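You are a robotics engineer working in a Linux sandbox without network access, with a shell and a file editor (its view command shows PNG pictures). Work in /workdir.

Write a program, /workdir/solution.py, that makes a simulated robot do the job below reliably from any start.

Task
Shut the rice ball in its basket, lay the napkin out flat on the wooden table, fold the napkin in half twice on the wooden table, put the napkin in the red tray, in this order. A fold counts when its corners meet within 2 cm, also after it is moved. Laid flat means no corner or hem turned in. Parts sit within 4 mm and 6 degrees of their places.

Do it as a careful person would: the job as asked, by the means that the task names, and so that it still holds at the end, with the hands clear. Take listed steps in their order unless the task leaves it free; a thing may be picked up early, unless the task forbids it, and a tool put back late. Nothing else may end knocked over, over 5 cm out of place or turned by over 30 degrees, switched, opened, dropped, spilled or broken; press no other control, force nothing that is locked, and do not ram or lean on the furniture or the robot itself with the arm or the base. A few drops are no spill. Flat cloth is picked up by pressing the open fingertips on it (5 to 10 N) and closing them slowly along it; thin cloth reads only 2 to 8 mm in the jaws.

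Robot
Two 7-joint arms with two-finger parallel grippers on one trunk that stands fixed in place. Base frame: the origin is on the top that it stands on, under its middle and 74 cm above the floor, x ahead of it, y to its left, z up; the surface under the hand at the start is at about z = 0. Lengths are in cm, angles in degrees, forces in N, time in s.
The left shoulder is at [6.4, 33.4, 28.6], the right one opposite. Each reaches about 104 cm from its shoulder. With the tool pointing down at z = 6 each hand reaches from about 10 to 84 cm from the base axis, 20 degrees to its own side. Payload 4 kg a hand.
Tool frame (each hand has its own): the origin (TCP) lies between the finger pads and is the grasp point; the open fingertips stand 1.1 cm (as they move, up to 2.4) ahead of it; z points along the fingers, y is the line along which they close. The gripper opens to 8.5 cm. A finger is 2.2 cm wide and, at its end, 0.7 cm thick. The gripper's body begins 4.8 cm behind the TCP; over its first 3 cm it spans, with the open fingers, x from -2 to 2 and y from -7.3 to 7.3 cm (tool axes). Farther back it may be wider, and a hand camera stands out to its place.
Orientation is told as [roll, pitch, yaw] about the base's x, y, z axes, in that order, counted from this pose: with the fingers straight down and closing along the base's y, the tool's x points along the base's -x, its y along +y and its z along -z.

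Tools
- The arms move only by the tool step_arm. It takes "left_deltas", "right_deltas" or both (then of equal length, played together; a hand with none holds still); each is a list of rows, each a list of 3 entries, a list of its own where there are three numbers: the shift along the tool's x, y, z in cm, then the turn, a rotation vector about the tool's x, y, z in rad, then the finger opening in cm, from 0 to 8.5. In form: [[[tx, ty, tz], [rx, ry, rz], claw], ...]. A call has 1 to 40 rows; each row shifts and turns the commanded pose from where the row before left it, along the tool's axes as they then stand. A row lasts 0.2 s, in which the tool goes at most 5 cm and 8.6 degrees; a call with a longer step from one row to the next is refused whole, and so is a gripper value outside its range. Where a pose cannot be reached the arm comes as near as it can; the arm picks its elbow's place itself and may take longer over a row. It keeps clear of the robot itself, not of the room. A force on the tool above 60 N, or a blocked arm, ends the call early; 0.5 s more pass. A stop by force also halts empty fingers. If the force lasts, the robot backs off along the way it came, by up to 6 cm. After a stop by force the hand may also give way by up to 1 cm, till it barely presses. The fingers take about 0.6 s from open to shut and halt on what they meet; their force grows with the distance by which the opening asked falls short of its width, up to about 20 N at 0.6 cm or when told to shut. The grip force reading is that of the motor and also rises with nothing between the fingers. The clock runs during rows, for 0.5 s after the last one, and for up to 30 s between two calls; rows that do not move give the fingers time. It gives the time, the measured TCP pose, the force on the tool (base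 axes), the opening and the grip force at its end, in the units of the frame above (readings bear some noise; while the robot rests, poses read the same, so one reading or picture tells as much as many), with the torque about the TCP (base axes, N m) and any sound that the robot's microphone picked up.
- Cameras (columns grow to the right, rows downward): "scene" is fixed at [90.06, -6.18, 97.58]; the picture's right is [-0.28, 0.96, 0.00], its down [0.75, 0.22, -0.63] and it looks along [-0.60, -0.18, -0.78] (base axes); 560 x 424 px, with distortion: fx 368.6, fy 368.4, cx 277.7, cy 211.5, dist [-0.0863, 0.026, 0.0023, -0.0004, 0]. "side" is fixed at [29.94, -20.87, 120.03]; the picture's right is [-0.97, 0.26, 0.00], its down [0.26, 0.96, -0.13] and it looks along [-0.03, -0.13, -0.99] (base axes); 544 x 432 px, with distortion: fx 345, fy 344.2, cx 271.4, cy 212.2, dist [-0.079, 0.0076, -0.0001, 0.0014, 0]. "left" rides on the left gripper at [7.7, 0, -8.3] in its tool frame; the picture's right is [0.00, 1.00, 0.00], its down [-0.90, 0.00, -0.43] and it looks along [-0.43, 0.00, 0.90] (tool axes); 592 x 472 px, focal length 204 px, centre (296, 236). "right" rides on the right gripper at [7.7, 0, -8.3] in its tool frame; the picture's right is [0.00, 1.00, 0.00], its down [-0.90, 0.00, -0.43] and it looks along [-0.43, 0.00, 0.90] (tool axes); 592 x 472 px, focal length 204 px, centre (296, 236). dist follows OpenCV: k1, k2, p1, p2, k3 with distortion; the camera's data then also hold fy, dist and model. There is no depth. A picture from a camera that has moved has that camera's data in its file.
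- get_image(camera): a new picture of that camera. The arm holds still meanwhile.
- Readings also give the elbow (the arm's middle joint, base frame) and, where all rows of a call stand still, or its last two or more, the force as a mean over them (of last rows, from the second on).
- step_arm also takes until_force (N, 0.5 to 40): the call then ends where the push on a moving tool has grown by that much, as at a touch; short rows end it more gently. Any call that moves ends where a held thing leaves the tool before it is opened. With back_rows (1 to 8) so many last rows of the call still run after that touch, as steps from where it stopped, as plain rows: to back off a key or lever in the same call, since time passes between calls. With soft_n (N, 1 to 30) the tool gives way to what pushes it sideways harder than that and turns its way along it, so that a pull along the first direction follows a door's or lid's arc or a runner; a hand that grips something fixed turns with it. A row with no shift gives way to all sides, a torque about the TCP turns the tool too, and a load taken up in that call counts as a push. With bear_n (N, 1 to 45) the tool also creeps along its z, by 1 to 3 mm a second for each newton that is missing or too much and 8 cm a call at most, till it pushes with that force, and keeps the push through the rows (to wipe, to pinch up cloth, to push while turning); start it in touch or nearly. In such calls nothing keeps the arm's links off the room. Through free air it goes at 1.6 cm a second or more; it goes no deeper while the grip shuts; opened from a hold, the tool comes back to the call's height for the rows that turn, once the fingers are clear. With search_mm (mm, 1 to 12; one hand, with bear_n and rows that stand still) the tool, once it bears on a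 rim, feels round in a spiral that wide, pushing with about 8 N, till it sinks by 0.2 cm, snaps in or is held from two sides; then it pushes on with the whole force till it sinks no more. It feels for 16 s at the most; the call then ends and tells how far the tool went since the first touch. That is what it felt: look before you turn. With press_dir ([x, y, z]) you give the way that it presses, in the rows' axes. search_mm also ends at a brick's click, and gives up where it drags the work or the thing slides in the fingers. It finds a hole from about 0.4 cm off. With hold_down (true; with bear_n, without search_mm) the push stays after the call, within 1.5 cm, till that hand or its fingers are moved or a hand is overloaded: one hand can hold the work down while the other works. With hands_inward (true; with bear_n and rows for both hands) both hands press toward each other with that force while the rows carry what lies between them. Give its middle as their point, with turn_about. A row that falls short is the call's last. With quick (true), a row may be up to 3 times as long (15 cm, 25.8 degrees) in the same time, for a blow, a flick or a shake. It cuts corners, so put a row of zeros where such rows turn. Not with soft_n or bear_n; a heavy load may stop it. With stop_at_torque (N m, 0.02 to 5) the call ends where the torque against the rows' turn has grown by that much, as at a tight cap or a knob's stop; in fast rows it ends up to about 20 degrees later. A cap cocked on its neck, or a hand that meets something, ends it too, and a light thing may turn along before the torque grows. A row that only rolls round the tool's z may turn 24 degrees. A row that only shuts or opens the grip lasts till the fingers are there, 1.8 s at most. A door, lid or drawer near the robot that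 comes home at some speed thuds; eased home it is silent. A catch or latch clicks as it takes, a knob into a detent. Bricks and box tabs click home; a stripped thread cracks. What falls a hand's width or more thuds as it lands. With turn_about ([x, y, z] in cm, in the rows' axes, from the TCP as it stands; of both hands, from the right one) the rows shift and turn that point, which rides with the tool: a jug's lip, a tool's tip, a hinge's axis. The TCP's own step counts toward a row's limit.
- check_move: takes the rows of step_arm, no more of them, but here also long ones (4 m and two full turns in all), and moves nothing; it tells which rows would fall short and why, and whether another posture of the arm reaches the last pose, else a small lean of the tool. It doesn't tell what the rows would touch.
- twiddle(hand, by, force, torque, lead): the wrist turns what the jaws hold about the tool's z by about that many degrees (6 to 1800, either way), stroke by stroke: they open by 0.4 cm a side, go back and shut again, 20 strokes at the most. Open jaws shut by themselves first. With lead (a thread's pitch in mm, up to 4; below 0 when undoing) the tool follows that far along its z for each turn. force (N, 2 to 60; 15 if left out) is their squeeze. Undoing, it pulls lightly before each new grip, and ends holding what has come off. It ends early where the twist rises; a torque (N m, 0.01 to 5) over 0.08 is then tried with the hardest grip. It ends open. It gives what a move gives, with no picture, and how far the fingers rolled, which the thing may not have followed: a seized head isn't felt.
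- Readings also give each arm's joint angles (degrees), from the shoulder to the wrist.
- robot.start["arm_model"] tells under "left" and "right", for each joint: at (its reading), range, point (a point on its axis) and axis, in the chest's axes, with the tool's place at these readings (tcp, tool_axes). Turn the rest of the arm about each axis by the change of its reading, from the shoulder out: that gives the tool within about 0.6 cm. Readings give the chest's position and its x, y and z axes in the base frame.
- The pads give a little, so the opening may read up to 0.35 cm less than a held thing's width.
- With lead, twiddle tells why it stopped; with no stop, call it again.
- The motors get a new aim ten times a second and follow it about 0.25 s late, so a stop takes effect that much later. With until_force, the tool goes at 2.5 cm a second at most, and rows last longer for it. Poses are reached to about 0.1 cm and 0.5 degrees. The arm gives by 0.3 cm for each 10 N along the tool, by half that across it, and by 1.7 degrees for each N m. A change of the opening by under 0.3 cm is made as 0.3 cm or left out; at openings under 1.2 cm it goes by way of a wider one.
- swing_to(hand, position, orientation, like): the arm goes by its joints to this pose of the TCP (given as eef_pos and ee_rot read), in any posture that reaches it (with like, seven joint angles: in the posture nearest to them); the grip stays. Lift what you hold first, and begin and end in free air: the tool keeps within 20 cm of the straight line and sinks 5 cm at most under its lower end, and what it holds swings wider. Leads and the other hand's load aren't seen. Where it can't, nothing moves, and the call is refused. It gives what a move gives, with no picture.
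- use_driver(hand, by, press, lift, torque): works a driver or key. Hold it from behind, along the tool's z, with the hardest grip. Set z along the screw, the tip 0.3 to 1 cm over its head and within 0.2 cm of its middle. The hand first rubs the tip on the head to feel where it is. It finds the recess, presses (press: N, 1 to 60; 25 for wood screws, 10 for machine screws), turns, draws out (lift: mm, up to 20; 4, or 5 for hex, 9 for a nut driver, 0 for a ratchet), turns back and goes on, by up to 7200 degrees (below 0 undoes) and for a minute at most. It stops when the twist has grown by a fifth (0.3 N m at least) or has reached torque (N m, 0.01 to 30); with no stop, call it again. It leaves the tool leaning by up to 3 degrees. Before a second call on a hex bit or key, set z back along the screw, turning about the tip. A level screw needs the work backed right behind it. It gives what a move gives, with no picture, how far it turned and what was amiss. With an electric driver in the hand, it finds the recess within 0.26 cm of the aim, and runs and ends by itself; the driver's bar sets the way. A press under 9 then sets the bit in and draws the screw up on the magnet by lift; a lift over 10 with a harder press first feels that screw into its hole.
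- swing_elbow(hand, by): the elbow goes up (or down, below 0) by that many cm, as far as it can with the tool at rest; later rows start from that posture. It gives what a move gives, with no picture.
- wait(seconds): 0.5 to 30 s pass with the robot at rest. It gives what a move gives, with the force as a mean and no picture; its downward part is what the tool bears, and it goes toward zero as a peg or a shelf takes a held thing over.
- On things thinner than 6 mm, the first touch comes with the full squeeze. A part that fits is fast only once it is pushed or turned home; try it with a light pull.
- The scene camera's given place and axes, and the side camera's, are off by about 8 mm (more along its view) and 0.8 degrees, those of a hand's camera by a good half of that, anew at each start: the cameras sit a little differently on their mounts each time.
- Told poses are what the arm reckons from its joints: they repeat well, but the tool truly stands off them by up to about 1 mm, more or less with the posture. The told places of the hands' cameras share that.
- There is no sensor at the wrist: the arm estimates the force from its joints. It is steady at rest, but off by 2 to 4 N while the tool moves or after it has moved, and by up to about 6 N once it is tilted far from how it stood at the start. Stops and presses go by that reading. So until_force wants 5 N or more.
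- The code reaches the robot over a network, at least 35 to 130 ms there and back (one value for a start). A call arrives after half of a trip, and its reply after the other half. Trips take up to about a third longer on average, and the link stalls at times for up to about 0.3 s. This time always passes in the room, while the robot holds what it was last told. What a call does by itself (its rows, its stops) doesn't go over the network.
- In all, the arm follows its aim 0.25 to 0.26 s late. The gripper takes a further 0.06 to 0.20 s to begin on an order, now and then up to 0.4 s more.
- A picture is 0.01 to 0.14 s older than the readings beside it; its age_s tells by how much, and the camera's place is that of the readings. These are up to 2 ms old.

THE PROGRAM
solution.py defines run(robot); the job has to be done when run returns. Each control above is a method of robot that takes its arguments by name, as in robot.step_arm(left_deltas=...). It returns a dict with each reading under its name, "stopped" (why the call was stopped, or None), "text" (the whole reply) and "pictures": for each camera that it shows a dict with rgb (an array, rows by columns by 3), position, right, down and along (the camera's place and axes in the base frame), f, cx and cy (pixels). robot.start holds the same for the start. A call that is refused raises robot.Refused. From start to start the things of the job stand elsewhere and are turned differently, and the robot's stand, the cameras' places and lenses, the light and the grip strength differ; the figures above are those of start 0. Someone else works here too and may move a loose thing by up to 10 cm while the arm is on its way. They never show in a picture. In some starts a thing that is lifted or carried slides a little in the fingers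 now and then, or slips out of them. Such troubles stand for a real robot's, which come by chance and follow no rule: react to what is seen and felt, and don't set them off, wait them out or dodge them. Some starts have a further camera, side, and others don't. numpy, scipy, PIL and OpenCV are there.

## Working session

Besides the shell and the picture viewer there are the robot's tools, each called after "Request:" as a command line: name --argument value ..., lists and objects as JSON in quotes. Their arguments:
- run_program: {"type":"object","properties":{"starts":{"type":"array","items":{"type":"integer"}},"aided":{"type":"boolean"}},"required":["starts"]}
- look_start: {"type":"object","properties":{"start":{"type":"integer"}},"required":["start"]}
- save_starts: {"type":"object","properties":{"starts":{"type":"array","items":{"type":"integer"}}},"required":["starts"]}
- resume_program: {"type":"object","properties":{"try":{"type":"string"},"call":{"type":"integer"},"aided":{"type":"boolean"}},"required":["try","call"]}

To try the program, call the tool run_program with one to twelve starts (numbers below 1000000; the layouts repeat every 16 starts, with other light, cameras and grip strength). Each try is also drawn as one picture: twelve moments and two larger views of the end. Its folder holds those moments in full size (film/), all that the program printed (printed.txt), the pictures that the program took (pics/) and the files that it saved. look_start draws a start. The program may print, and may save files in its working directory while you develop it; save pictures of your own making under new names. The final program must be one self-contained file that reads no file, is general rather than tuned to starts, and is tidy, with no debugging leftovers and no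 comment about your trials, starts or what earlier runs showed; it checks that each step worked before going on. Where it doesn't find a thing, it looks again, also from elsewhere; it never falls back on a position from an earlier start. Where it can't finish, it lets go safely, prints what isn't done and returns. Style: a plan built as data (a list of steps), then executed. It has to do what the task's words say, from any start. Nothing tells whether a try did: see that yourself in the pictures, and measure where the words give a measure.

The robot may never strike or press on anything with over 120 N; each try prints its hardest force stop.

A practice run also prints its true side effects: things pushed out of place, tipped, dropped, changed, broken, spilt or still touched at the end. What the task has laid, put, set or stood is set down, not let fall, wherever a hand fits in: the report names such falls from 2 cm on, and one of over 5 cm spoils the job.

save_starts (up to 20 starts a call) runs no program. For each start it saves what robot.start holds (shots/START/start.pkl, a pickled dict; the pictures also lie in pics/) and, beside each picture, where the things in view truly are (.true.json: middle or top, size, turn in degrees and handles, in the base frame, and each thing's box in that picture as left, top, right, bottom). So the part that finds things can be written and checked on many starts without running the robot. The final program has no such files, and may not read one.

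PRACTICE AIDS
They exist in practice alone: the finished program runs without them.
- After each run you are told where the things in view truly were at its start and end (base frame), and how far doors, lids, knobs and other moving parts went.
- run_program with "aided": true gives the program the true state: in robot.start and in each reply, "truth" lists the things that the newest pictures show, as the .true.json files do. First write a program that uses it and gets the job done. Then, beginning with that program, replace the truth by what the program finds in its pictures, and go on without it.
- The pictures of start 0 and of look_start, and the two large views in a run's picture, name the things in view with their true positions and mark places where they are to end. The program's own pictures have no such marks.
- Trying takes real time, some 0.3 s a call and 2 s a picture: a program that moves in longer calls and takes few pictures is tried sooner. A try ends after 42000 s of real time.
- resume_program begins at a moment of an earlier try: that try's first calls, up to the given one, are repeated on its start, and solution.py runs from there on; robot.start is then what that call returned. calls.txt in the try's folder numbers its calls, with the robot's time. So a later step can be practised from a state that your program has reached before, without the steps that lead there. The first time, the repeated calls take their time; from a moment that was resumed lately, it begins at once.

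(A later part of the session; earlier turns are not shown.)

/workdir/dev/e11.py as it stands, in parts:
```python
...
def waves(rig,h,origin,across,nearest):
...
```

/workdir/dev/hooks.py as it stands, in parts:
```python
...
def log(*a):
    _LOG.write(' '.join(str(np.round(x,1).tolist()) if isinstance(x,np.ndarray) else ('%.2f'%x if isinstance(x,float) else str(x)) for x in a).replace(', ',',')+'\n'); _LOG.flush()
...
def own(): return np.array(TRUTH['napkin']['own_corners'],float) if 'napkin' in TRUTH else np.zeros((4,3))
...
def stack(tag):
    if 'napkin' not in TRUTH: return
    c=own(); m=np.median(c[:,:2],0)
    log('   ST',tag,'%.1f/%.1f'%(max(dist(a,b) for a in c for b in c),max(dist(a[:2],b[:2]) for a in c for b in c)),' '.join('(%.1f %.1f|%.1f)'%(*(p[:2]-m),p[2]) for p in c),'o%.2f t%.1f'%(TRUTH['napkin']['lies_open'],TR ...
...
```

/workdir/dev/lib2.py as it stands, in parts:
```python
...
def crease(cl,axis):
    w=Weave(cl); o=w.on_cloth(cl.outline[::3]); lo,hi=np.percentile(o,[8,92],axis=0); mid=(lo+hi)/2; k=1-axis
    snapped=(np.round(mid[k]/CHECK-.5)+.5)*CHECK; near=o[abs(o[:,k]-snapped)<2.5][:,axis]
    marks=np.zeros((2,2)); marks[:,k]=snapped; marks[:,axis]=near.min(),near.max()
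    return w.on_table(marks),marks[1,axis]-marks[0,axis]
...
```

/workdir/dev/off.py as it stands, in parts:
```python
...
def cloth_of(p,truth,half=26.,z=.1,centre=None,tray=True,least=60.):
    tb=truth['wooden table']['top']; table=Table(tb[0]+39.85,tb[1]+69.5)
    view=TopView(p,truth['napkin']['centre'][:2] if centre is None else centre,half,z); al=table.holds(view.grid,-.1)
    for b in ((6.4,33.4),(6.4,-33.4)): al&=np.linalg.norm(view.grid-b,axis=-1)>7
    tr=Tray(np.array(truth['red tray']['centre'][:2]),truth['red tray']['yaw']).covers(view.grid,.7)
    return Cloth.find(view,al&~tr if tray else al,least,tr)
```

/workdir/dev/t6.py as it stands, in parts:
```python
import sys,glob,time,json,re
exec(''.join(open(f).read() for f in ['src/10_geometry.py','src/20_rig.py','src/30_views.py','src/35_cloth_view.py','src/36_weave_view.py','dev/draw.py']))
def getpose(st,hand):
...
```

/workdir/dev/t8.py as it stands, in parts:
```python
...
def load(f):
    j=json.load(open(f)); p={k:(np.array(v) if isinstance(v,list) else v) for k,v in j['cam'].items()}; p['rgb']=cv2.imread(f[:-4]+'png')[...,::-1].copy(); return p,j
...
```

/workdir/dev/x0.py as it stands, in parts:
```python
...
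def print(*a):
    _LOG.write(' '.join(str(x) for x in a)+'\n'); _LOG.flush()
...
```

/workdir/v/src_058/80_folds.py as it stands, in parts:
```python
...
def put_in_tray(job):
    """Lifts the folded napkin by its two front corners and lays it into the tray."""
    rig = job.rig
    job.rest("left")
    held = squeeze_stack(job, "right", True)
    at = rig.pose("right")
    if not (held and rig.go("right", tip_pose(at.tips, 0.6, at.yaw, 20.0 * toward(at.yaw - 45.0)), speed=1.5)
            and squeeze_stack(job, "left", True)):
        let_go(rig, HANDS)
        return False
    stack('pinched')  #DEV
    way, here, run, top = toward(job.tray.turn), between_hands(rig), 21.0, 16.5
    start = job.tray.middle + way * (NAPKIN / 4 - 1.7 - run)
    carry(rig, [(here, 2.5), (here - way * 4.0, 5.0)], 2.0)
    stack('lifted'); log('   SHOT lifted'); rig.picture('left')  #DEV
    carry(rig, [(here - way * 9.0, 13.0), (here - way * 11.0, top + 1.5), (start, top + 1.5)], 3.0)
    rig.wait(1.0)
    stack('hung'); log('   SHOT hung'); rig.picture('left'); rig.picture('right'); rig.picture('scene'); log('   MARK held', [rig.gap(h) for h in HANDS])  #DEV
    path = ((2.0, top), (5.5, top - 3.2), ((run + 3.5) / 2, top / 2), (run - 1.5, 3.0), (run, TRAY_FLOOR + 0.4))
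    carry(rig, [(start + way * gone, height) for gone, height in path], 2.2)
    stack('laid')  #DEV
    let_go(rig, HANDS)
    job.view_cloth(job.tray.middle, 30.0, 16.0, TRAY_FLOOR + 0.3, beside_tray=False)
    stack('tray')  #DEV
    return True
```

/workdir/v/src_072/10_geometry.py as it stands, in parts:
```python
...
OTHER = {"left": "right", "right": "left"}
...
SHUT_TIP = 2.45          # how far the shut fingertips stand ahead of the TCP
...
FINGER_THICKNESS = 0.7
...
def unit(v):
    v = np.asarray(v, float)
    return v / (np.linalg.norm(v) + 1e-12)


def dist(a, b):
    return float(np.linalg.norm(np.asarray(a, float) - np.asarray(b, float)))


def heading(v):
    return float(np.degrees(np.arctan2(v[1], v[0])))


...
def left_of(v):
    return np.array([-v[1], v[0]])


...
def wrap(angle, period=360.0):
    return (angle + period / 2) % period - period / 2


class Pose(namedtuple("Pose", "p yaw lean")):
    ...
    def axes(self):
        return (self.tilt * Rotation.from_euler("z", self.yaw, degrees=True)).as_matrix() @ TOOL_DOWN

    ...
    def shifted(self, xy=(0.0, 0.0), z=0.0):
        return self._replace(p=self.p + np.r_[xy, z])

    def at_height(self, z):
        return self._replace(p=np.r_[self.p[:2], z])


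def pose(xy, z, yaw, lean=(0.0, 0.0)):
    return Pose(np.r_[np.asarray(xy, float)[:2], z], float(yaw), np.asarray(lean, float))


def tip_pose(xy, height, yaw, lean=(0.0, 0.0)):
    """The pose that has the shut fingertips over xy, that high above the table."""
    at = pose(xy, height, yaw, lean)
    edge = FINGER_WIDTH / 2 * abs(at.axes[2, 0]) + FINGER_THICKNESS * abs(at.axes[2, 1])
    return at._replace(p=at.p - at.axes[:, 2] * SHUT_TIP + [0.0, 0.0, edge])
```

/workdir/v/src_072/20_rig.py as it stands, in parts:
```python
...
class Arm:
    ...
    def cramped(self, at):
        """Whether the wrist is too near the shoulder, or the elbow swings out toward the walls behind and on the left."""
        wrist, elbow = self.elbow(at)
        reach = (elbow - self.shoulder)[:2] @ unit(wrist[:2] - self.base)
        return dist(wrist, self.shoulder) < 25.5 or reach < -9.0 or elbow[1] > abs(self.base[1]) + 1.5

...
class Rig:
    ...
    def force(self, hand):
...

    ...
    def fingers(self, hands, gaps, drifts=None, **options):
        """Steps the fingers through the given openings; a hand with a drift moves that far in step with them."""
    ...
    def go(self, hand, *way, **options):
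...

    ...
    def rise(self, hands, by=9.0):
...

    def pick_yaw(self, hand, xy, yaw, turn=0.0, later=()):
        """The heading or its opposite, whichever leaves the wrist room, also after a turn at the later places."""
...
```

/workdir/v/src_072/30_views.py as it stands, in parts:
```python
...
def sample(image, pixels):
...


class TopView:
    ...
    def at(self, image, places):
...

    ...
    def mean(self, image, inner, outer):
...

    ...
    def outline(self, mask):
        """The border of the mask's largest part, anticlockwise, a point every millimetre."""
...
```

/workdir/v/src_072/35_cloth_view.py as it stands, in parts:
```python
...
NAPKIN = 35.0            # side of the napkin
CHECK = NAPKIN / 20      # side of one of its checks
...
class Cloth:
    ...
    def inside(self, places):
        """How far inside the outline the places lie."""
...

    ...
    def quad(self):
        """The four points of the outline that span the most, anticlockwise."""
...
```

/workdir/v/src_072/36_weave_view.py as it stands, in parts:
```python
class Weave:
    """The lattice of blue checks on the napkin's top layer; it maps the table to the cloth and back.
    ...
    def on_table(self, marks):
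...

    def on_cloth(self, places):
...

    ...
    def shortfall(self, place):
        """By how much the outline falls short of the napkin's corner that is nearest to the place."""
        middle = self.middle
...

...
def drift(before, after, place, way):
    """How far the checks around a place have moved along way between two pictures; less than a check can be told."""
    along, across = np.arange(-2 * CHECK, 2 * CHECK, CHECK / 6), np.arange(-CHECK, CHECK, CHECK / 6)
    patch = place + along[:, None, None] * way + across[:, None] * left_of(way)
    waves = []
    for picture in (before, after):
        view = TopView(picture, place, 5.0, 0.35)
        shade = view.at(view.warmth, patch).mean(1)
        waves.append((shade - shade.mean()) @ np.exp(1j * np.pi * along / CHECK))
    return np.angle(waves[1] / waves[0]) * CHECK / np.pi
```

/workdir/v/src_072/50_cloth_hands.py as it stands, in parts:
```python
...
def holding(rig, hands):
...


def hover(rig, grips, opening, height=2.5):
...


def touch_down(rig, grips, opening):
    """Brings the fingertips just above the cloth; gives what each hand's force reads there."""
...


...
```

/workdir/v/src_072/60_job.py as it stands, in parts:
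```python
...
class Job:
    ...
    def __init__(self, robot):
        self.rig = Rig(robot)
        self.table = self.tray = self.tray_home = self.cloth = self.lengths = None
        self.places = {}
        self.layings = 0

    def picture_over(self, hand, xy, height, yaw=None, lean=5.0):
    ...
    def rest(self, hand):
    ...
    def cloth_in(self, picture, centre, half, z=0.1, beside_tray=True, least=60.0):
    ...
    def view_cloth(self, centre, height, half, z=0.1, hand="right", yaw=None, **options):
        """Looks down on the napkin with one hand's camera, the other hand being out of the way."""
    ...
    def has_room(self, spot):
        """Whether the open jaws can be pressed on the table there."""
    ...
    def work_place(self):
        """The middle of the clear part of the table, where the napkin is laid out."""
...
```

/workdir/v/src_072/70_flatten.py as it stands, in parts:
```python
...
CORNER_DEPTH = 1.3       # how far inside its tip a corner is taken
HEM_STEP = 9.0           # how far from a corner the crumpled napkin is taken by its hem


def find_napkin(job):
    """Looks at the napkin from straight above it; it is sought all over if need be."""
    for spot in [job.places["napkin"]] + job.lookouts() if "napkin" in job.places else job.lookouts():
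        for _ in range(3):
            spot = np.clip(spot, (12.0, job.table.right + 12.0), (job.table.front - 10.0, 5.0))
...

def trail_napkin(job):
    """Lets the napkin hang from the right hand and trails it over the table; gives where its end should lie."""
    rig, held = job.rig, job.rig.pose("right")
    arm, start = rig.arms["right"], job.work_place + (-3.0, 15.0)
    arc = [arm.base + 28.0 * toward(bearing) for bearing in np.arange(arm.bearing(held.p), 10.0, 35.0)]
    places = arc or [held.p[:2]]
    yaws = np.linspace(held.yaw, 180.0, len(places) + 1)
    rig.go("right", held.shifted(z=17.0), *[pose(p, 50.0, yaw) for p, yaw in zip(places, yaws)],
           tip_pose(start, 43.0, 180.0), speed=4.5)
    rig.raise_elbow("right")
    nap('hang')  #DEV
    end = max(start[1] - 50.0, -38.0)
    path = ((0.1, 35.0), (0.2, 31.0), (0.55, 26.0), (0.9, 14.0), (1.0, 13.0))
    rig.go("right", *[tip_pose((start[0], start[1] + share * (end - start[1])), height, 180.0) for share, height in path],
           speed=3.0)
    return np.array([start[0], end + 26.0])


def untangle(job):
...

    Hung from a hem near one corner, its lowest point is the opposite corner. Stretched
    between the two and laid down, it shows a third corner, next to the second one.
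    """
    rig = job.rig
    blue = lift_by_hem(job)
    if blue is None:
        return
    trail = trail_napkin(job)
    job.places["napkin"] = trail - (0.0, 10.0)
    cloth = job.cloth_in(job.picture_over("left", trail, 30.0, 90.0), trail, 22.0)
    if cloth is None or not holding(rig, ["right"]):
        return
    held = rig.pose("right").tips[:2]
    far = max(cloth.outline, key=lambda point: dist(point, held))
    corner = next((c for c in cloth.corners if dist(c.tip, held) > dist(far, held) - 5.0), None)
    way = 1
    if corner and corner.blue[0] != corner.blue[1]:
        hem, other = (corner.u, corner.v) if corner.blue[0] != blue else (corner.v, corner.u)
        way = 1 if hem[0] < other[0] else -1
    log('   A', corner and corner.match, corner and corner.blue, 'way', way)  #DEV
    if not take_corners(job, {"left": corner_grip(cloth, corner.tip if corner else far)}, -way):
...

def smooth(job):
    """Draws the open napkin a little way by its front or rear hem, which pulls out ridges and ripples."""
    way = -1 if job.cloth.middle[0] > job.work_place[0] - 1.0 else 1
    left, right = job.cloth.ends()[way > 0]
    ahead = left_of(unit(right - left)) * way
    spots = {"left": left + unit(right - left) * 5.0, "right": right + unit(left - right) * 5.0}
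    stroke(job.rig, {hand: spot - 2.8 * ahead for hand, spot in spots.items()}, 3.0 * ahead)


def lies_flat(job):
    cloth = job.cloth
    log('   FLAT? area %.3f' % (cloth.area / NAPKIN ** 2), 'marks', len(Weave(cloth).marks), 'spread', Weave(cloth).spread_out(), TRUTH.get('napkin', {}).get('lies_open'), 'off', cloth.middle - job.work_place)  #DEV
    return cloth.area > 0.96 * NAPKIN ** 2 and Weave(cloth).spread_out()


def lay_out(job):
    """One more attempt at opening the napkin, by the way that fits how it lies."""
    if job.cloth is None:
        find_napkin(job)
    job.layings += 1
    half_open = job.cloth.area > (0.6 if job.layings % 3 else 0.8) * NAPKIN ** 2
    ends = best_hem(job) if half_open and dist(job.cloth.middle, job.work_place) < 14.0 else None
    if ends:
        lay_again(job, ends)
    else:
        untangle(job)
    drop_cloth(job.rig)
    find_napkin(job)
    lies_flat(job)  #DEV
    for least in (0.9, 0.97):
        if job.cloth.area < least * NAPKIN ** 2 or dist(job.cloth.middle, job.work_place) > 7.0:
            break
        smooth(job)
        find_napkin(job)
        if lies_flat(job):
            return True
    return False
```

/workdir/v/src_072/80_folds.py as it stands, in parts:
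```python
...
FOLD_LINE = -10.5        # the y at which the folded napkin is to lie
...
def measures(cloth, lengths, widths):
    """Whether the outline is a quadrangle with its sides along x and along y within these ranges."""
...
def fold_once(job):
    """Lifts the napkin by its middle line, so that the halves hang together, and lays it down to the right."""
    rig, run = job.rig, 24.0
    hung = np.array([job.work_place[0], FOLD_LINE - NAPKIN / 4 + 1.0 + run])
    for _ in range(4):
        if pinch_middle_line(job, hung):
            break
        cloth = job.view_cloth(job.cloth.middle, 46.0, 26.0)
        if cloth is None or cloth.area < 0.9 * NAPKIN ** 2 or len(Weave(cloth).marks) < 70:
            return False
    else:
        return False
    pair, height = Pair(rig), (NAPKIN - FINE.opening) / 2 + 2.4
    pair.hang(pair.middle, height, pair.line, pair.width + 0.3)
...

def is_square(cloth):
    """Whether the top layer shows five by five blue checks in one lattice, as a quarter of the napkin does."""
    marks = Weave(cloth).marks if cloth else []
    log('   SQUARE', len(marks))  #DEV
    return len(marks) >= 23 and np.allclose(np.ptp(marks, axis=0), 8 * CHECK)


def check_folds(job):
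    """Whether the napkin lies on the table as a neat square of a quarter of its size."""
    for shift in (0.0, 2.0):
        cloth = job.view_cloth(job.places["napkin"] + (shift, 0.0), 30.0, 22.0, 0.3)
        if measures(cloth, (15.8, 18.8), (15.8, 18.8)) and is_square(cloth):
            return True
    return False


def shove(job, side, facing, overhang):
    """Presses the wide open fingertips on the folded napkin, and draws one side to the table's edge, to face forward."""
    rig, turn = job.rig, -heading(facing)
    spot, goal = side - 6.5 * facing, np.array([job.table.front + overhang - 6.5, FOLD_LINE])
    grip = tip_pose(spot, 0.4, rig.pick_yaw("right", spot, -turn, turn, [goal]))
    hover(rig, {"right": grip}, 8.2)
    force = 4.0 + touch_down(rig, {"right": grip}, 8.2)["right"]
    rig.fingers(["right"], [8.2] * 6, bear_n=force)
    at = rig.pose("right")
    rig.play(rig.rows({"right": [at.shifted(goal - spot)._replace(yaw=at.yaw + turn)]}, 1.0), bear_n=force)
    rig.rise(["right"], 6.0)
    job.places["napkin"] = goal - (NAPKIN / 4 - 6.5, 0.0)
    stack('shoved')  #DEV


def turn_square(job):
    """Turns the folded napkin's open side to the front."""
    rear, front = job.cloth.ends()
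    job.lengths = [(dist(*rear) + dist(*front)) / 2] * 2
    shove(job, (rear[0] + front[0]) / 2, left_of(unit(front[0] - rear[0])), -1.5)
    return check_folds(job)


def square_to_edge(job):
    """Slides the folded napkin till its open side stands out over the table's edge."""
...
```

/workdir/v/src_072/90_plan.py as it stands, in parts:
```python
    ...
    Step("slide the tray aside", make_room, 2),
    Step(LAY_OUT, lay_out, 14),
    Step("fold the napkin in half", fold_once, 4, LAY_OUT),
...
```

```bash
cd /workdir && cat > dev/t35.py <<'EOF'
exec(open('/workdir/dev/off.py').read())
import pickle
for n,(p0,T0,_),(p,T,_) in pickle.load(open('v/squares.pkl','rb')):
    w0=Weave(cloth_of(p0,T0)); phase=(w0.middle+(17.5,-17.5))*(-1,-1); oc=np.array(T['napkin']['own_corners'])
    c=cloth_of(p,T,22.,.5); w=Weave(c)
    if len(w.marks)<10: continue
    keep=c.inside(w.places)>0.7; w.places,w.marks=w.places[keep],w.marks[keep]
    o=w.on_cloth(c.outline[::2]); lo,hi=np.percentile(o,[12,88],axis=0); guess=np.array([lo[0],hi[1]])
    tip=phase+3.5*np.round((guess-phase)/3.5)
    out=unit([-1,1]); mid=tip-out*CHECK/2**.5
    t=np.arange(-.6,.61,.1); s=np.arange(-.25,.26,.1)
    g=mid+t[:,None,None]*out+s[:,None]*left_of(out)
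    col=np.log(sample(c.view.rgb.astype(np.float32),((w.on_table(g.reshape(-1,2))-c.view.origin)/c.view.step)[:,::-1].reshape(g.shape))+5).mean(1)
    light=col.mean(1); warm=col[:,0]-col[:,2]
    steep=lambda v:abs(v[3:]-v[:-3]).max()
    print(n,'max %.1f'%max(dist(a,b) for a in oc for b in oc),'ptp %.2f %.2f steep %.2f %.2f'%(np.ptp(light),np.ptp(warm),steep(light),steep(warm)),'inner %.2f %.2f'%(steep(light[1:-2]),steep(warm[1:-2])),np.round((light-light[3])*100).astype(int))
EOF
python3 dev/t35.py; sed -n 75,100p src/30_views.py
```

```text
160 max 0.9 ptp 0.10 0.18 steep 0.08 0.16 inner 0.08 0.05 [-7 -2  0  0  0  2  3  0 -4 -5 -3 -1 -1]
161 max 1.9 ptp 0.06 0.03 steep 0.06 0.02 inner 0.06 0.01 [1 1 1 0 0 1 3 5 6 4 3 4 6]
162 max 1.9 ptp 0.05 0.02 steep 0.04 0.02 inner 0.04 0.02 [ 0  1  2  0 -1 -2 -3 -2 -3 -3 -2 -1  0]
163 max 1.4 ptp 0.07 0.11 steep 0.04 0.09 inner 0.04 0.03 [-1 -1 -1  0  0 -1 -3 -4 -4 -4 -4 -5 -7]
164 max 2.5 ptp 0.19 0.14 steep 0.16 0.08 inner 0.16 0.04 [  3   0  -1   0   0  -2  -4   3   5  -7 -13  -8 -14]
165 max 1.2 ptp 0.12 0.03 steep 0.05 0.02 inner 0.05 0.01 [  3   1   0   0  -1  -3  -4  -6  -6  -6  -8 -10  -9]
166 max 0.9 ptp 0.05 0.03 steep 0.03 0.02 inner 0.03 0.01 [ 2  1  0  0  0  0  0  0 -1 -2 -3 -3 -3]
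168 max 1.5 ptp 0.06 0.16 steep 0.05 0.13 inner 0.04 0.05 [-3 -1  0  0 -1 -3 -3 -2 -1 -3 -6 -6 -5]
169 max 1.8 ptp 0.07 0.09 steep 0.03 0.08 inner 0.03 0.03 [-2 -2 -1  0  0  0  0  1  1  2  4  4  4]
170 max 0.7 ptp 0.03 0.05 steep 0.03 0.05 inner 0.03 0.01 [-1 -3 -1  0 -1 -1  0 -2 -3 -3 -2 -1 -3]
171 max 1.4 ptp 0.07 0.06 steep 0.05 0.03 inner 0.04 0.02 [-5 -2 -1  0  1  1  0 -1 -2 -4 -4 -5 -6]
174 max 2.4 ptp 0.23 0.16 steep 0.22 0.08 inner 0.22 0.08 [  3   3   3   0  -7 -11   1  12  11   8   9  10   9]
175 max 1.4 ptp 0.08 0.02 steep 0.05 0.02 inner 0.05 0.02 [ 2  2  2  0 -2 -2 -1 -3 -5 -6 -5 -4 -4]
176 max 0.9 ptp 0.06 0.19 steep 0.05 0.12 inner 0.05 0.10 [-1  0  1  0  0  0 -3 -5 -5 -3 -3 -2 -1]
178 max 1.0 ptp 0.02 0.04 steep 0.02 0.03 inner 0.02 0.01 [ 0  1  1  0  0  0  0 -1 -1 -1 -1 -2 -1]
178 max 2.5 ptp 0.66 0.40 steep 0.44 0.26 inner 0.44 0.21 [ 14  13   8   0 -14 -30 -44 -52 -49 -40 -30 -22 -15]
179 max 0.9 ptp 0.05 0.03 steep 0.03 0.01 inner 0.03 0.01 [-1  1  2  0 -1 -1  0 -1 -2 -3 -3 -2 -3]
180 max 3.1 ptp 0.29 0.08 steep 0.17 0.07 inner 0.13 0.01 [  1   0  -1   0   1   0  -2  -4  -7 -11 -17 -24 -28]
182 max 1.4 ptp 0.02 0.02 steep 0.02 0.01 inner 0.01 0.01 [2 1 0 0 0 0 0 0 0 0 0 0 1]
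182 max 4.5 ptp 0.06 0.03 steep 0.04 0.02 inner 0.04 0.01 [-1 -2 -1  0  1  3  3  4  4  4  4  4  3]
182 max 0.8 ptp 0.07 0.04 steep 0.04 0.02 inner 0.02 0.02 [ 4  2  1  0  0  0  0  0 -1 -1 -2 -3 -3]
183 max 1.0 ptp 0.03 0.02 steep 0.02 0.01 inner 0.02 0.01 [-1 -1 -1  0  1  1  2  2  1  1  1  1 -1]
183 max 1.7 ptp 0.03 0.01 steep 0.02 0.01 inner 0.02 0.00 [1 0 0 0 1 1 2 1 0 0 1 2 2]
        height, width = picture["rgb"].shape[:2]
        self.seen = ((pixels > 0) & (pixels < [width - 1, height - 1])).all(-1) & ~behind_gripper(picture, pixels)
        self.rgb = cv2.remap(picture["rgb"], pixels[..., 0], pixels[..., 1], cv2.INTER_CUBIC,
                             borderMode=cv2.BORDER_REPLICATE)
        smooth = cv2.GaussianBlur(self.rgb.astype(np.float32), (0, 0), 1.0) + 6.0
        self.light = smooth.mean(-1)
        self.warmth = np.log(smooth[..., 0] / smooth[..., 2])
        self.redness = np.log(smooth[..., 0] / smooth[..., 1])

    def place(self, pixels):
        return self.origin + np.asarray(pixels, float)[..., ::-1] * self.step

    def pixels(self, places):
        return ((np.asarray(places, float)[..., :2] - self.origin) / self.step)[..., ::-1]

    def at(self, image, places):
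        return sample(image.astype(np.float32), self.pixels(places))

    def morph(self, mask, operation, radius):
        disc = cv2.getStructuringElement(cv2.MORPH_ELLIPSE, (2 * max(1, round(radius / self.step)) + 1,) * 2)
        return cv2.morphologyEx(mask.astype(np.uint8), operation, disc) > 0

    def distance_from(self, mask):
        return cv2.distanceTransform((~mask).astype(np.uint8), cv2.DIST_L2, 5) * self.step

    def band(self, inner, outer):
```

```bash
cd /workdir && awk '/STEP check_folds/{f=1} f' runs/072_start180/log.txt | grep -E "STEP|FLAT|  Q |  A |  D |HEMS|PINCH|TIGHT" | cut -c1-110 | sed -e 's/   //' | head -90; ls runs/072_start180/v*.png | wc -l; cat dev/pm.py | head -20
```

```text
STEP check_folds False t=335 call 175
STEP clear_tray True t=340 call 178
STEP make_room True t=341 call 180
Q [32.8,-3.7] blue 0
PINCH [0.4] bias [0.1]
A 0.43 (1,1) way 1
PINCH [0.0] bias [0.2]
PINCH [0.24] bias [1.0]
TIGHT to 22.92 most 42.00 stopped in row 11 (right hand) [0.24,0.32]
D [(0.47,(0,1)),(0.41,(1,0))]
PINCH [0.2] bias [1.3]
TIGHT to 32.56 most 33.20 None [0.24,0.16]
FLAT? area 0.296 marks 16 spread False 0.29 off [-11.5,-6.3]
STEP lay_out False t=444 call 231
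Q [30.5,-13.2] blue 0
PINCH [0.36] bias [-0.9]
A 0.39 (1,1) way 1
PINCH [0.2] bias [0.9]
TIGHT to 28.11 most 42.00 stopped in row 13 (right hand) [0.2,0.36]
D [(0.74,(0,0))]
PINCH [0.2] bias [0.0]
TIGHT to 32.59 most 33.20 stopped in row 9 (right hand): [0.2,0.2]
FLAT? area 0.477 marks 49 spread False 0.46 off [-8.8,0.9]
STEP lay_out False t=527 call 271
Q [34.2,-0.1] blue 1
PINCH [0.43] bias [2.6]
FLAT? area 0.218 marks 4 spread False 0.21 off [-6.8,-25.0]
STEP lay_out False t=566 call 288
Q [31.7,-26.6] blue 0
PINCH [0.29] bias [1.0]
A 0.71 (0,0) way 1
PINCH [0.65] bias [2.2]
TIGHT to 20.13 most 42.00 stopped in row 7 (right hand): [0.24,0.29]
D []
FLAT? area 0.238 marks 9 spread False 0.23 off [14.2,4.2]
STEP lay_out False t=651 call 322
Q [52.7,4.8] blue 0
PINCH [0.32] bias [2.5]
FLAT? area 0.193 marks 1 spread False 0.19 off [-5.1,-29.5]
STEP lay_out False t=695 call 340
Q [33.3,-42.9] blue 1
PINCH [0.48] bias [3.0]
FLAT? area 0.174 marks 1 spread False 0.17 off [-3.9,-28.4]
STEP lay_out False t=738 call 357
Q [39.0,-34.7] blue 1
PINCH [0.4] bias [0.4]
FLAT? area 0.154 marks 7 spread False 0.15 off [-7.6,-29.3]
STEP lay_out False t=780 call 374
Q [23.1,-34.3] blue 1
PINCH [0.48] bias [1.7]
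A 0.16 (1,1) way 1
PINCH [0.29] bias [1.5]
TIGHT to 33.85 most 42.00 stopped in row 15 (right hand) [0.29,0.48]
D [(np.float64(0.3),(0,0))]
PINCH [0.2] bias [0.0]
TIGHT to 30.12 most 33.20 stopped in row 12 (left hand): [0.24,0.2]
FLAT? area 0.581 marks 57 spread False 0.56 off [-3.6,-1.6]
STEP lay_out False t=869 call 415
Q [36.4,2.0] blue 0
PINCH [0.2] bias [0.8]
A 0.44 (1,0) way 1
PINCH [0.2] bias [0.6]
TIGHT to 42.05 most 42.00 None [0.2,0.2]
D [(0.5,(1,1))]
PINCH [0.2] bias [-0.1]
TIGHT to 32.97 most 33.20 None [0.24,0.2]
FLAT? area 0.872 marks 86 spread False 0.85 off [-1.4,-1.2]
STEP lay_out False t=947 call 453
HEMS [8.0,2.0,1.1,8.9] [[52.4,5.7],[18.2,10.1],[17.5,-23.1],[46.1,-28.0]] (np.float64(8.372538212442722),0,
PINCH [0.2,0.89] bias [1.0,0.8]
TIGHT to 33.11 most 33.20 None [0.2,0.0]
FLAT? area 0.542 marks 56 spread False 0.59 off [10.3,3.2]
STEP lay_out False t=978 call 471
Q [54.3,2.8] blue 0
PINCH [0.2] bias [0.0]
A 0.58 (1,0) way 1
PINCH [0.2] bias [1.2]
TIGHT to 31.27 most 42.00 stopped in row 16 (right hand) [0.2,0.2]
D [(0.71,(1,1)),(0.15,(1,1))]
PINCH [0.16] bias [1.0]
TIGHT to 31.00 most 33.20 stopped in row 8 (left hand):  [0.2,0.16]
FLAT? area 0.947 marks 94 spread False 0.92 off [-0.3,2.3]
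FLAT? area 0.976 marks 96 spread False 0.94 off [-2.8,2.0]
FLAT? area 0.985 marks 97 spread False 0.95 off [-0.0,2.3]
STEP lay_out False t=1086 call 526
HEMS [5.8,8.9,6.5,8.0] [[53.8,-20.0],[50.4,14.5],[17.0,10.8],[19.9,-23.3]] (np.float64(8.363357496392918),2
PINCH [0.2,0.16] bias [1.1,1.1]
TIGHT to 31.32 most 33.20 stopped in row 9 (right hand): [0.2,0.16]
FLAT? area 0.943 marks 94 spread False 0.91 off [-0.1,1.9]
FLAT? area 0.987 marks 96 spread False 0.95 off [-2.4,1.8]
70
#!/usr/bin/env python3
"""pm.py out cols width files..."""
import sys,cv2,numpy as np,os
out,cols,w=sys.argv[1],int(sys.argv[2]),int(sys.argv[3])
ims=[]
h=None
for f in sys.argv[4:]:
    im=cv2.imread(f) if os.path.exists(f) else np.zeros((100,100,3),np.uint8)
    if h is None: h=int(im.shape[0]*w/im.shape[1])
    im=cv2.resize(im,(w,h),interpolation=cv2.INTER_AREA if im.shape[1]>w else cv2.INTER_CUBIC)
    p=f.split('/'); lab=(p[1].split('_start')[-1]+' ' if p[0]=='runs' else '')+os.path.basename(f)[:-4]
    cv2.putText(im,lab,(3,14),0,0.5,(0,0,0),3); cv2.putText(im,lab,(3,14),0,0.5,(0,255,0),1)
    ims.append(im)
while len(ims)%cols: ims.append(np.zeros_like(ims[0]))
cv2.imwrite(out,np.vstack([np.hstack(ims[i:i+cols]) for i in range(0,len(ims),cols)]))
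```

```bash
cd /workdir && awk '/STEP lay_out False t=527/{f=1} /STEP lay_out False t=566/{f=0} f' runs/072_start180/log.txt | cut -c1-150 | head -40; grep -n -E "^#(27[0-9]|28[0-9]|32[2-9]|33[0-9]|34[0-9]|35[0-9]) pic" runs/072_start180/log.txt | cut -d: -f2 | tr '\n' ' '
```

```text
STEP lay_out False t=527 call 271
   Q [34.2,-0.1] blue 1
#272 t=529.4 step_ R [34.1,0.1,8.3] [0,0,177] g4.99/0 F[0,0,1] el[29,-21,62] j7=-78 
#273 t=531.0 step_ R [34.2,0.0,2.6] [0,0,176] g4.99/0 F[0,0,3] el[31,-18,59] j7=-83 
#274 t=532.5 step_ R [34.2,0.0,2.2] [0,0,176] g5.08/2 F[-2,0,12] el[31,-18,59] j7=-83 
#275 t=539.7 step_ R [34.3,0.0,2.6] [0,0,176] g0.60/14 F[1,-2,10] el[31,-18,59] j7=-83 
#276 t=540.4 step_ R [34.3,0.0,2.6] [0,0,176] g0.60/14 F[-1,-2,12] el[31,-18,59] j7=-83 
#277 t=541.6 step_ R [34.3,0.1,2.8] [0,0,176] g0.43/9 F[0,0,5] el[31,-18,59] j7=-83 
   PINCH [0.43] bias [2.6]
   NAP pinched [[36.7,6.8,1.5],[33.4,-21.9,0.1],[35.7,-20.2,0.1],[27.1,6.6,0.1]] 0.44 top 2.30
#278 t=545.1 step_ R [32.9,7.9,45.2] [0,0,180] g0.24/40 F[0,-1,0] el[23,-20,65] j7=-69 
   NAP hang [[35.0,9.8,36.2],[37.0,9.6,21.2],[37.7,11.9,23.8],[30.2,8.6,32.0]] 0.10 top 44.40
#279 t=549.9 step_ R [32.7,-38.1,15.5] [0,0,180] g0.24/40 F[0,0,1] el[12,-37,70] j7=4 
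#280 t=552.4 step_ L [32.5,-5.0,21.0] [0,5,90] g4.99/0 F[-1,1,1] el[13,17,67] j7=49 
#281 pic left
   NAP v29 [[34.8,-35.6,6.5],[34.8,-33.6,0.3],[38.1,-26.8,1.4],[28.8,-32.1,5.2]] 0.18 top 14.70
#282 t=557.7 step_ R [32.6,-38.0,4.0] [0,0,180] g0.24/40 F[-1,0,1] el[25,-40,65] j7=-9 
#283 t=559.6 step_ R [32.7,-38.0,4.0] [0,0,180] g5.04/0 F[1,0,0] el[25,-40,65] j7=-9 
#284 t=561.2 step_ R [32.7,-38.0,13.0] [0,0,180] g5.04/0 F[0,0,0] el[14,-38,70] j7=1 
#285 t=563.7 step_ L [37.0,27.0,24.2] [0,0,90] g4.99/0 F[-1,1,1] el[10,30,70] j7=84 R [27.5,-21.5,37.3] [0,3,-180] g5.04/0 F[-1,0,0] el[-4,-30,69] j7=
#286 pic right
   NAP v30 [[34.1,-37.1,0.4],[34.9,-33.6,0.1],[38.5,-27.4,1.3],[27.5,-33.9,0.8]] 0.21 top 4.70
#287 t=565.5 step_ L [37.0,26.9,24.0] [0,0,90] g4.99/0 F[0,2,1] el[10,30,70] j7=84 R [30.6,-32.1,37.3] [0,3,-180] g5.04/0 F[-1,0,1] el[-2,-30,70] j7=5
#288 pic right
   NAP v31 [[34.1,-37.1,0.4],[34.9,-33.6,0.1],[38.5,-27.4,1.3],[27.5,-33.9,0.8]] 0.21 top 4.70
   FLAT? area 0.218 marks 4 spread False 0.21 off [-6.8,-25.0]
#271 pic right #281 pic left #286 pic right #288 pic right #322 pic right #333 pic left #338 pic right #340 pic right #350 pic left #355 pic right #357 pic right 
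```

```bash
cd /workdir && cat > dev/t36.py <<'EOF'
"""one token per laying: kind (U untangle with stages reached, H hem) and area after"""
import re,glob,sys
for run in sys.argv[1:]:
  for d in sorted(glob.glob('runs/%s_start*'%run)):
    out=[]; k=''; a=None
    for l in open(d+'/log.txt'):
        if l.startswith('   Q '): k+='Q'
        elif l.startswith('   A '): k+='A'
        elif l.startswith('   D '): k+='D' if l.strip()!='D []' else 'd'
        elif l.startswith('   HEMS') and 'None' not in l and not l.strip().endswith('[]'): k+='H'
        elif 'NAP hang' in l:
            m=re.search(r'(\[\[.*\]\]).*top ([\d.]+)',l); k+='%d'%(float(m[2])-min(c[2] for c in eval(m[1])))
        elif 'FLAT?' in l: a=float(l.split()[2])
        elif l.startswith('STEP lay_out'): out.append('%s:%.2f%s'%(k,a,'*' if 'True' in l else '')); k=''
    print(d[-3:],' '.join(out))
EOF
python3 dev/t36.py 069 071 072
```

```text
144 Q38AD:0.71 H:1.02*
145 Q40AD:1.00 H:1.03*
146 Q35AD:1.00*
147 Q38AD:1.00*
148 Q39AD:1.01 H:1.01 H:1.02 H:1.03*
149 Q41AD:0.99 H:1.02*
150 Q40AD:0.97 H:1.01*
151 Q40AD:0.70 H:1.02 H:1.02 H:1.02 H:1.02 H:1.01 H:1.02*
152 Q40AD:0.77 H:1.01*
153 Q39AD:1.00*
154 Q40Ad:0.65 H:0.69 Q41AD:0.70 H:1.00* Q25AD:0.45 Q41AD:0.72 H:0.95
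155 Q34AD:0.99*
160 Q39AD:0.79 H:0.88 H:0.95 H:1.02*
161 Q42AD:0.78 H:1.02* Q32Ad:0.26 Q27Ad:0.27 Q21:0.19 Q16:0.14 Q44AD:1.00*
162 Q40AD:0.99 H:1.02 H:1.03*
163 Q38AD:1.02*
164 Q37AD:0.99 H:1.01*
165 Q41AD:1.01*
166 Q39AD:0.99*
167 Q:0.33 Q38AD:0.76 Q40AD:0.80 H:0.76 H:1.00*
168 Q40AD:1.00*
169 Q39AD:1.00*
170 Q36AD:1.00*
171 Q33AD:0.99*
172 Q42AD:1.00 H:1.02*
173 
174 Q38AD:0.40 Q34Ad:0.36 Q38AD:0.93 H:1.01*
175 Q38AD:0.99*
176 Q39AD:0.67 H:0.84 H:1.03*
177 Q41Ad:0.40 Q30AD:0.48 Q42AD:0.82 H:1.01 H:1.01 H:1.01 H:1.01 H:1.01 H:1.01 H:1.01 H:1.01 H:1.01 H:1.00 H:1.01
178 Q35AD:0.80 H:0.88 H:0.95 H:1.02* Q31AD:1.00*
179 Q41AD:1.00*
180 Q40AD:0.99* Q25AD:0.30 Q23AD:0.48 Q23:0.22 Q28Ad:0.24 Q27:0.19 Q26:0.17 Q28:0.15 Q37AD:0.58 Q38AD:0.87 H:0.54 Q31AD:0.98 H:0.99 H:1.00
181 Q41Ad:0.61 H:0.79 Q38Ad:0.30 Q28AD:0.70 H:0.85 H:0.86 H:0.88 H:0.89 H:1.00 H:1.01 H:1.00 H:1.00 H:1.01 H:1.01
182 Q40AD:0.99* Q32AD:1.01* Q28AD:0.99 H:1.02*
183 Q41Ad:0.74 H:1.03* Q32AD:1.01*
```

```bash
cd /workdir && cp -r src v/src_073 && python3 - <<'EOF'
import re
def sub(f,a,b):
    s=open(f).read(); assert s.count(a)==1,(f,a,s.count(a)); open(f,'w').write(s.replace(a,b))
F='src/70_flatten.py'
sub(F,'''HEM_STEP = 9.0           # how far from a corner the crumpled napkin is taken by its hem
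''','''HEM_STEP = 9.0           # how far from a corner the crumpled napkin is taken by its hem

# For a napkin that hangs long, and short: how far the hand has gone and its height, and how far behind it the end then lies.
Trail = namedtuple("Trail", "path behind")
TRAILS = (Trail(((4.5, 35.0), (9.0, 31.0), (25.5, 26.0), (41.5, 14.0), (46.0, 13.0)), 26.0),
          Trail(((4.0, 21.0), (12.0, 15.0), (28.0, 4.0), (32.0, 3.0)), 21.0))
''')
sub(F,'def trail_napkin(job):','def trail_napkin(job, trail):')
sub(F,'''    arm, start = rig.arms["right"], job.work_place + (-3.0, 15.0)
''','''    job.rest("left")
    arm, start = rig.arms["right"], job.work_place + (-3.0, 15.0)
''')
sub(F,'''    end = max(start[1] - 50.0, -38.0)
    path = ((0.1, 35.0), (0.2, 31.0), (0.55, 26.0), (0.9, 14.0), (1.0, 13.0))
    rig.go("right", *[tip_pose((start[0], start[1] + share * (end - start[1])), height, 180.0) for share, height in path],
           speed=3.0)
    return np.array([start[0], end + 26.0])
''','''    rig.go("right", *[tip_pose(start - (0.0, gone), height, 180.0) for gone, height in trail.path], speed=3.0)
    job.places["napkin"] = start - (0.0, trail.path[-1][0] - trail.behind / 2)
    return start - (0.0, trail.path[-1][0] - trail.behind)
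''')
sub(F,'''    trail = trail_napkin(job)
    job.places["napkin"] = trail - (0.0, 10.0)
    cloth = job.cloth_in(job.picture_over("left", trail, 30.0, 90.0), trail, 22.0)
    if cloth is None or not holding(rig, ["right"]):
        return
''','''    for trail in TRAILS:
        end = trail_napkin(job, trail)
        if not holding(rig, ["right"]):
            return
        cloth = job.cloth_in(job.picture_over("left", end, 30.0, 90.0), end, 22.0)
        if cloth:
            break
    else:
        return
''')
sub(F,'''def lies_flat(job):
''','''def brush_corners(job):
    """Brushes out those corners of the open napkin that fall short."""
    weave = Weave(job.cloth)
    for end in job.cloth.quad() if weave.whole else ():
        tip = weave.on_table(weave.middle + np.sign(weave.on_cloth(end) - weave.middle) * NAPKIN / 2)
        if 0.8 < weave.shortfall(end) < 3.5:
            job.brush(tip, unit(tip - job.cloth.middle))


def lies_flat(job):
''')
sub(F,'''    for least in (0.9, 0.97):
''','''    for least, tidy in ((0.9, smooth), (0.97, smooth), (0.97, brush_corners)):
''')
sub(F,'''        smooth(job)
        find_napkin(job)
''','''        tidy(job)
        find_napkin(job)
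''')
sub(F,'job.brush(tip, unit(tip - job.cloth.middle))','brush(job, tip, unit(tip - job.cloth.middle))')
sub(F,'''def brush_corners(job):
''','''def brush(job, tip, out):
    """Brushes a corner that is turned in back to its place at tip, with one fingertip of a leaning hand, and presses it."""
    rig, hand, opening = job.rig, "left" if tip[1] > job.work_place[1] else "right", 6.0
    if not job.has_room(tip - out):
        return
    job.rest(OTHER[hand])
    for lean in range(20, 37, 2):
        end = pose(tip - out, 0.0, rig.pick_yaw(hand, tip, heading(out) + 90.0), lean * out)
        ahead = end.axes[:, 1] * np.sign(end.axes[:2, 1] @ out)
        end = end._replace(p=end.p - end.axes[:, 2] * SHUT_TIP + ahead * (opening / 2 + FINGER_THICKNESS))
        if not rig.arms[hand].cramped(end):
            break
    grip = {hand: end.shifted(-5.5 * out, 0.3)}
    if hover(rig, grip, opening):
        rig.fingers(grip, [opening] * 5, bear_n=4.0 + touch_down(rig, grip, opening)[hand])
        end = end.at_height(rig.pose(hand).p[2] + 0.35)
        rig.go(hand, end.shifted(-5.5 * out), end, speed=1.0)
        rig.go(hand, end.shifted(z=-0.8))
    log('   MARK brushed', hand, tip, lean, own(), rig.force(hand))  #DEV
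    rig.rise([hand], 6.0)


def brush_corners(job):
''')
F='src/36_weave_view.py'
sub(F,'''    """How far the checks around a place have moved along way between two pictures; less than a check can be told."""''',
'''    """How far the checks around a place have been dragged along way between two pictures, up to a check and a half."""''')
sub(F,'''    return np.angle(waves[1] / waves[0]) * CHECK / np.pi
''','''    return 1.0 + wrap(np.angle(waves[1] / waves[0]) * CHECK / np.pi - 1.0, 2 * CHECK)
''')
F='src/80_folds.py'
sub(F,'''    hung = np.array([job.work_place[0], FOLD_LINE - NAPKIN / 4 + 1.0 + run])
''','''    hung = np.array([job.work_place[0], FOLD_LINE - NAPKIN / 4 + 1.0 + run])
    job.top_corner = (-NAPKIN / 2, NAPKIN / 2) - Weave(job.cloth).middle
''')
a=open(F).read(); i=a.index('def is_square'); k=a.index('def shove')
a=a[:i]+'''def is_square(cloth):
    """Whether the top layer shows five by five blue checks in one lattice, but for those that lie in a crease."""
    marks = Weave(cloth).marks if cloth else []
    log('   SQUARE', len(marks))  #DEV
    return len(marks) >= 16 and np.ptp(marks, axis=0).max() < 9 * CHECK


def lies_square(job):
    """Whether the napkin lies on the table as a square of a quarter of its size."""
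    for shift in (0.0, 2.0):
        cloth = job.view_cloth(job.places["napkin"] + (shift, 0.0), 30.0, 22.0, 0.4)
        if measures(cloth, (15.8, 18.8), (15.8, 18.8)) and is_square(cloth):
            return True
    return False


def top_corner(job, near):
    """The corner of the top layer, in cloth coordinates; it is known from the flat napkin how it lies to the checks."""
    return near + wrap(job.top_corner - near, 2 * CHECK)


def corner_shows(job, tip):
    """Whether the corner's check shows whole from close by; if it is turned in, an edge runs across it."""
    cloth = job.cloth_in(job.picture_over("right", tip, 20.0, 270.0), tip, 12.0, 0.5, least=12.0)
    weave, inward = cloth and Weave(cloth), unit((1.0, -1.0))
    if cloth is None or len(weave.marks) < 4:
        return False
    line = top_corner(job, weave.on_cloth(tip)) + np.outer(np.arange(0.65, 1.9, 0.1), inward)
    strips = [weave.on_table(line + aside * left_of(inward)) for aside in np.arange(-0.25, 0.3, 0.1)]
    shade = np.log(cloth.view.at(cloth.view.light, strips)).mean(0)
    log('   MARK corner', np.round((shade - shade[9]) * 100).astype(int).tolist(), np.round(cloth.view.at(cloth.view.warmth, strips).mean(0) * 100).astype(int).tolist(), 'steep %.2f' % abs(shade[3:] - shade[:-3]).max()); stack('corner')  #DEV
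    return abs(shade[3:] - shade[:-3]).max() < 0.13


def check_folds(job):
    """Whether the corners meet: no layer stands out, and the top one is not turned in, or can be brushed out."""
    for brushed in (False, True):
        if not lies_square(job):
            break
        weave = Weave(job.cloth)
        low, high = np.percentile(weave.on_cloth(job.cloth.outline), [12, 88], axis=0)
        outer = np.array([low[0], high[1]])
        tip = weave.on_table(top_corner(job, outer))
        log('   MARK size', high - low, 'peek', top_corner(job, outer) - outer)  #DEV
        if max(high - low) > 18.5 or dist(weave.on_table(outer), tip) > 1.7:
            break
        if corner_shows(job, tip):
            return True
        if not brushed:
            brush(job, tip, unit(tip - job.cloth.middle))
    return False


'''+a[k:]
a=a.replace('''left_of(unit(front[0] - rear[0])), -1.5)
    return check_folds(job)''','''left_of(unit(front[0] - rear[0])), -1.5)
    return lies_square(job)''')
open(F,'w').write(a)
sub('src/60_job.py','self.cloth = self.lengths = None','self.cloth = self.lengths = self.top_corner = None')
sub('src/90_plan.py','lay_out, 14','lay_out, 24')
EOF
cat > dev/t37.py <<'EOF'
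exec(open('/workdir/dev/off.py').read())
import pickle
for n,(p0,T0,_),(p,T,_) in pickle.load(open('v/squares.pkl','rb')):
    class J: top_corner=(-NAPKIN/2,NAPKIN/2)-Weave(cloth_of(p0,T0)).middle
    oc=np.array(T['napkin']['own_corners']); c=cloth_of(p,T,22.,.4); w=Weave(c)
    if len(w.marks)<10: print(n,'none',len(w.marks)); continue
    low,high=np.percentile(w.on_cloth(c.outline),[12,88],axis=0); outer=np.array([low[0],high[1]]); tc=top_corner(J,outer)
    print(n,len(w.marks),np.ptp(w.marks,axis=0),'sq',is_square(c),measures(c,(15.8,18.8),(15.8,18.8)),'size',(high-low).round(1),'peek',(tc-outer).round(1),'%.1f'%dist(w.on_table(outer),w.on_table(tc)),'max %.1f'%max(dist(a,b) for a in oc for b in oc), J.top_corner.round(2))
EOF
python3 dev/t37.py
```

```text
160 25 [14. 14.] sq True True size [17.8 18. ] peek [ 0.2 -0.3] 0.3 max 0.9 [-14.88  18.38]
161 25 [14. 14.] sq True True size [17.7 17.9] peek [ 0.1 -0.2] 0.2 max 1.9 [-20.12  18.38]
162 25 [14. 14.] sq True True size [17.6 18.2] peek [-0.1 -0.6] 0.6 max 1.9 [-20.12  20.12]
163 25 [14. 14.] sq True True size [17.9 18.1] peek [ 0.1 -0.6] 0.6 max 1.4 [-18.38  16.62]
164 25 [14. 14.] sq True True size [17.6 18. ] peek [ 0.  -0.4] 0.4 max 2.5 [-16.62  18.38]
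165 25 [14. 14.] sq True True size [17.7 18. ] peek [ 0.  -0.2] 0.2 max 1.2 [-16.62  16.62]
166 25 [14. 14.] sq True True size [17.9 18.1] peek [ 0.2 -0.5] 0.5 max 0.9 [-18.38  16.62]
167 none 2
168 25 [14. 14.] sq True True size [17.3 18.1] peek [ 0.3 -0.5] 0.5 max 1.5 [-14.88  14.88]
169 25 [14. 14.] sq True True size [18.  17.9] peek [ 0.  -0.4] 0.4 max 1.8 [-14.88  14.88]
170 25 [14. 14.] sq True True size [17.5 17.9] peek [-0.1 -0.3] 0.3 max 0.7 [-20.12  14.88]
171 25 [14. 14.] sq True True size [17.7 18.7] peek [ 0.1 -0.9] 0.9 max 1.4 [-16.62  16.62]
174 24 [14. 14.] sq True True size [17.5 18.1] peek [ 0.  -0.2] 0.2 max 2.4 [-16.62  18.38]
175 25 [14. 14.] sq True True size [17.4 18.1] peek [-0.2 -0.6] 0.6 max 1.4 [-20.12  16.62]
176 25 [14. 14.] sq True True size [17.5 17.9] peek [ 0.1 -0.3] 0.3 max 0.9 [-18.38  18.38]
178 23 [14. 14.] sq True True size [17.6 17.9] peek [ 0.2 -0.3] 0.4 max 1.0 [-16.62  14.88]
178 24 [14. 14.] sq True True size [18.  18.1] peek [ 0.1 -0.3] 0.3 max 2.5 [-18.38  16.62]
179 25 [14. 14.] sq True True size [17.6 17.9] peek [-0.  -0.1] 0.1 max 0.9 [-16.62  16.62]
180 20 [10.5 14. ] sq True True size [17.7 17.9] peek [ 1.1 -0.1] 1.1 max 3.1 [-16.62  16.62]
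182 21 [14. 14.] sq True True size [17.5 18.1] peek [ 0.6 -0.4] 0.7 max 1.4 [-16.62  16.62]
182 25 [14. 14.] sq True True size [19.  18.1] peek [-0.1 -0.6] 0.6 max 4.5 [-16.62  14.88]
182 25 [14. 14.] sq True True size [17.6 17.8] peek [ 0.  -0.3] 0.3 max 0.8 [-16.62  14.88]
183 22 [14. 14.] sq True True size [17.7 17.9] peek [ 0.4 -0.1] 0.4 max 1.0 [-20.12  14.88]
183 24 [14. 14.] sq True True size [17.4 17.8] peek [ 0.3 -0.1] 0.4 max 1.7 [-18.38  16.62]
```

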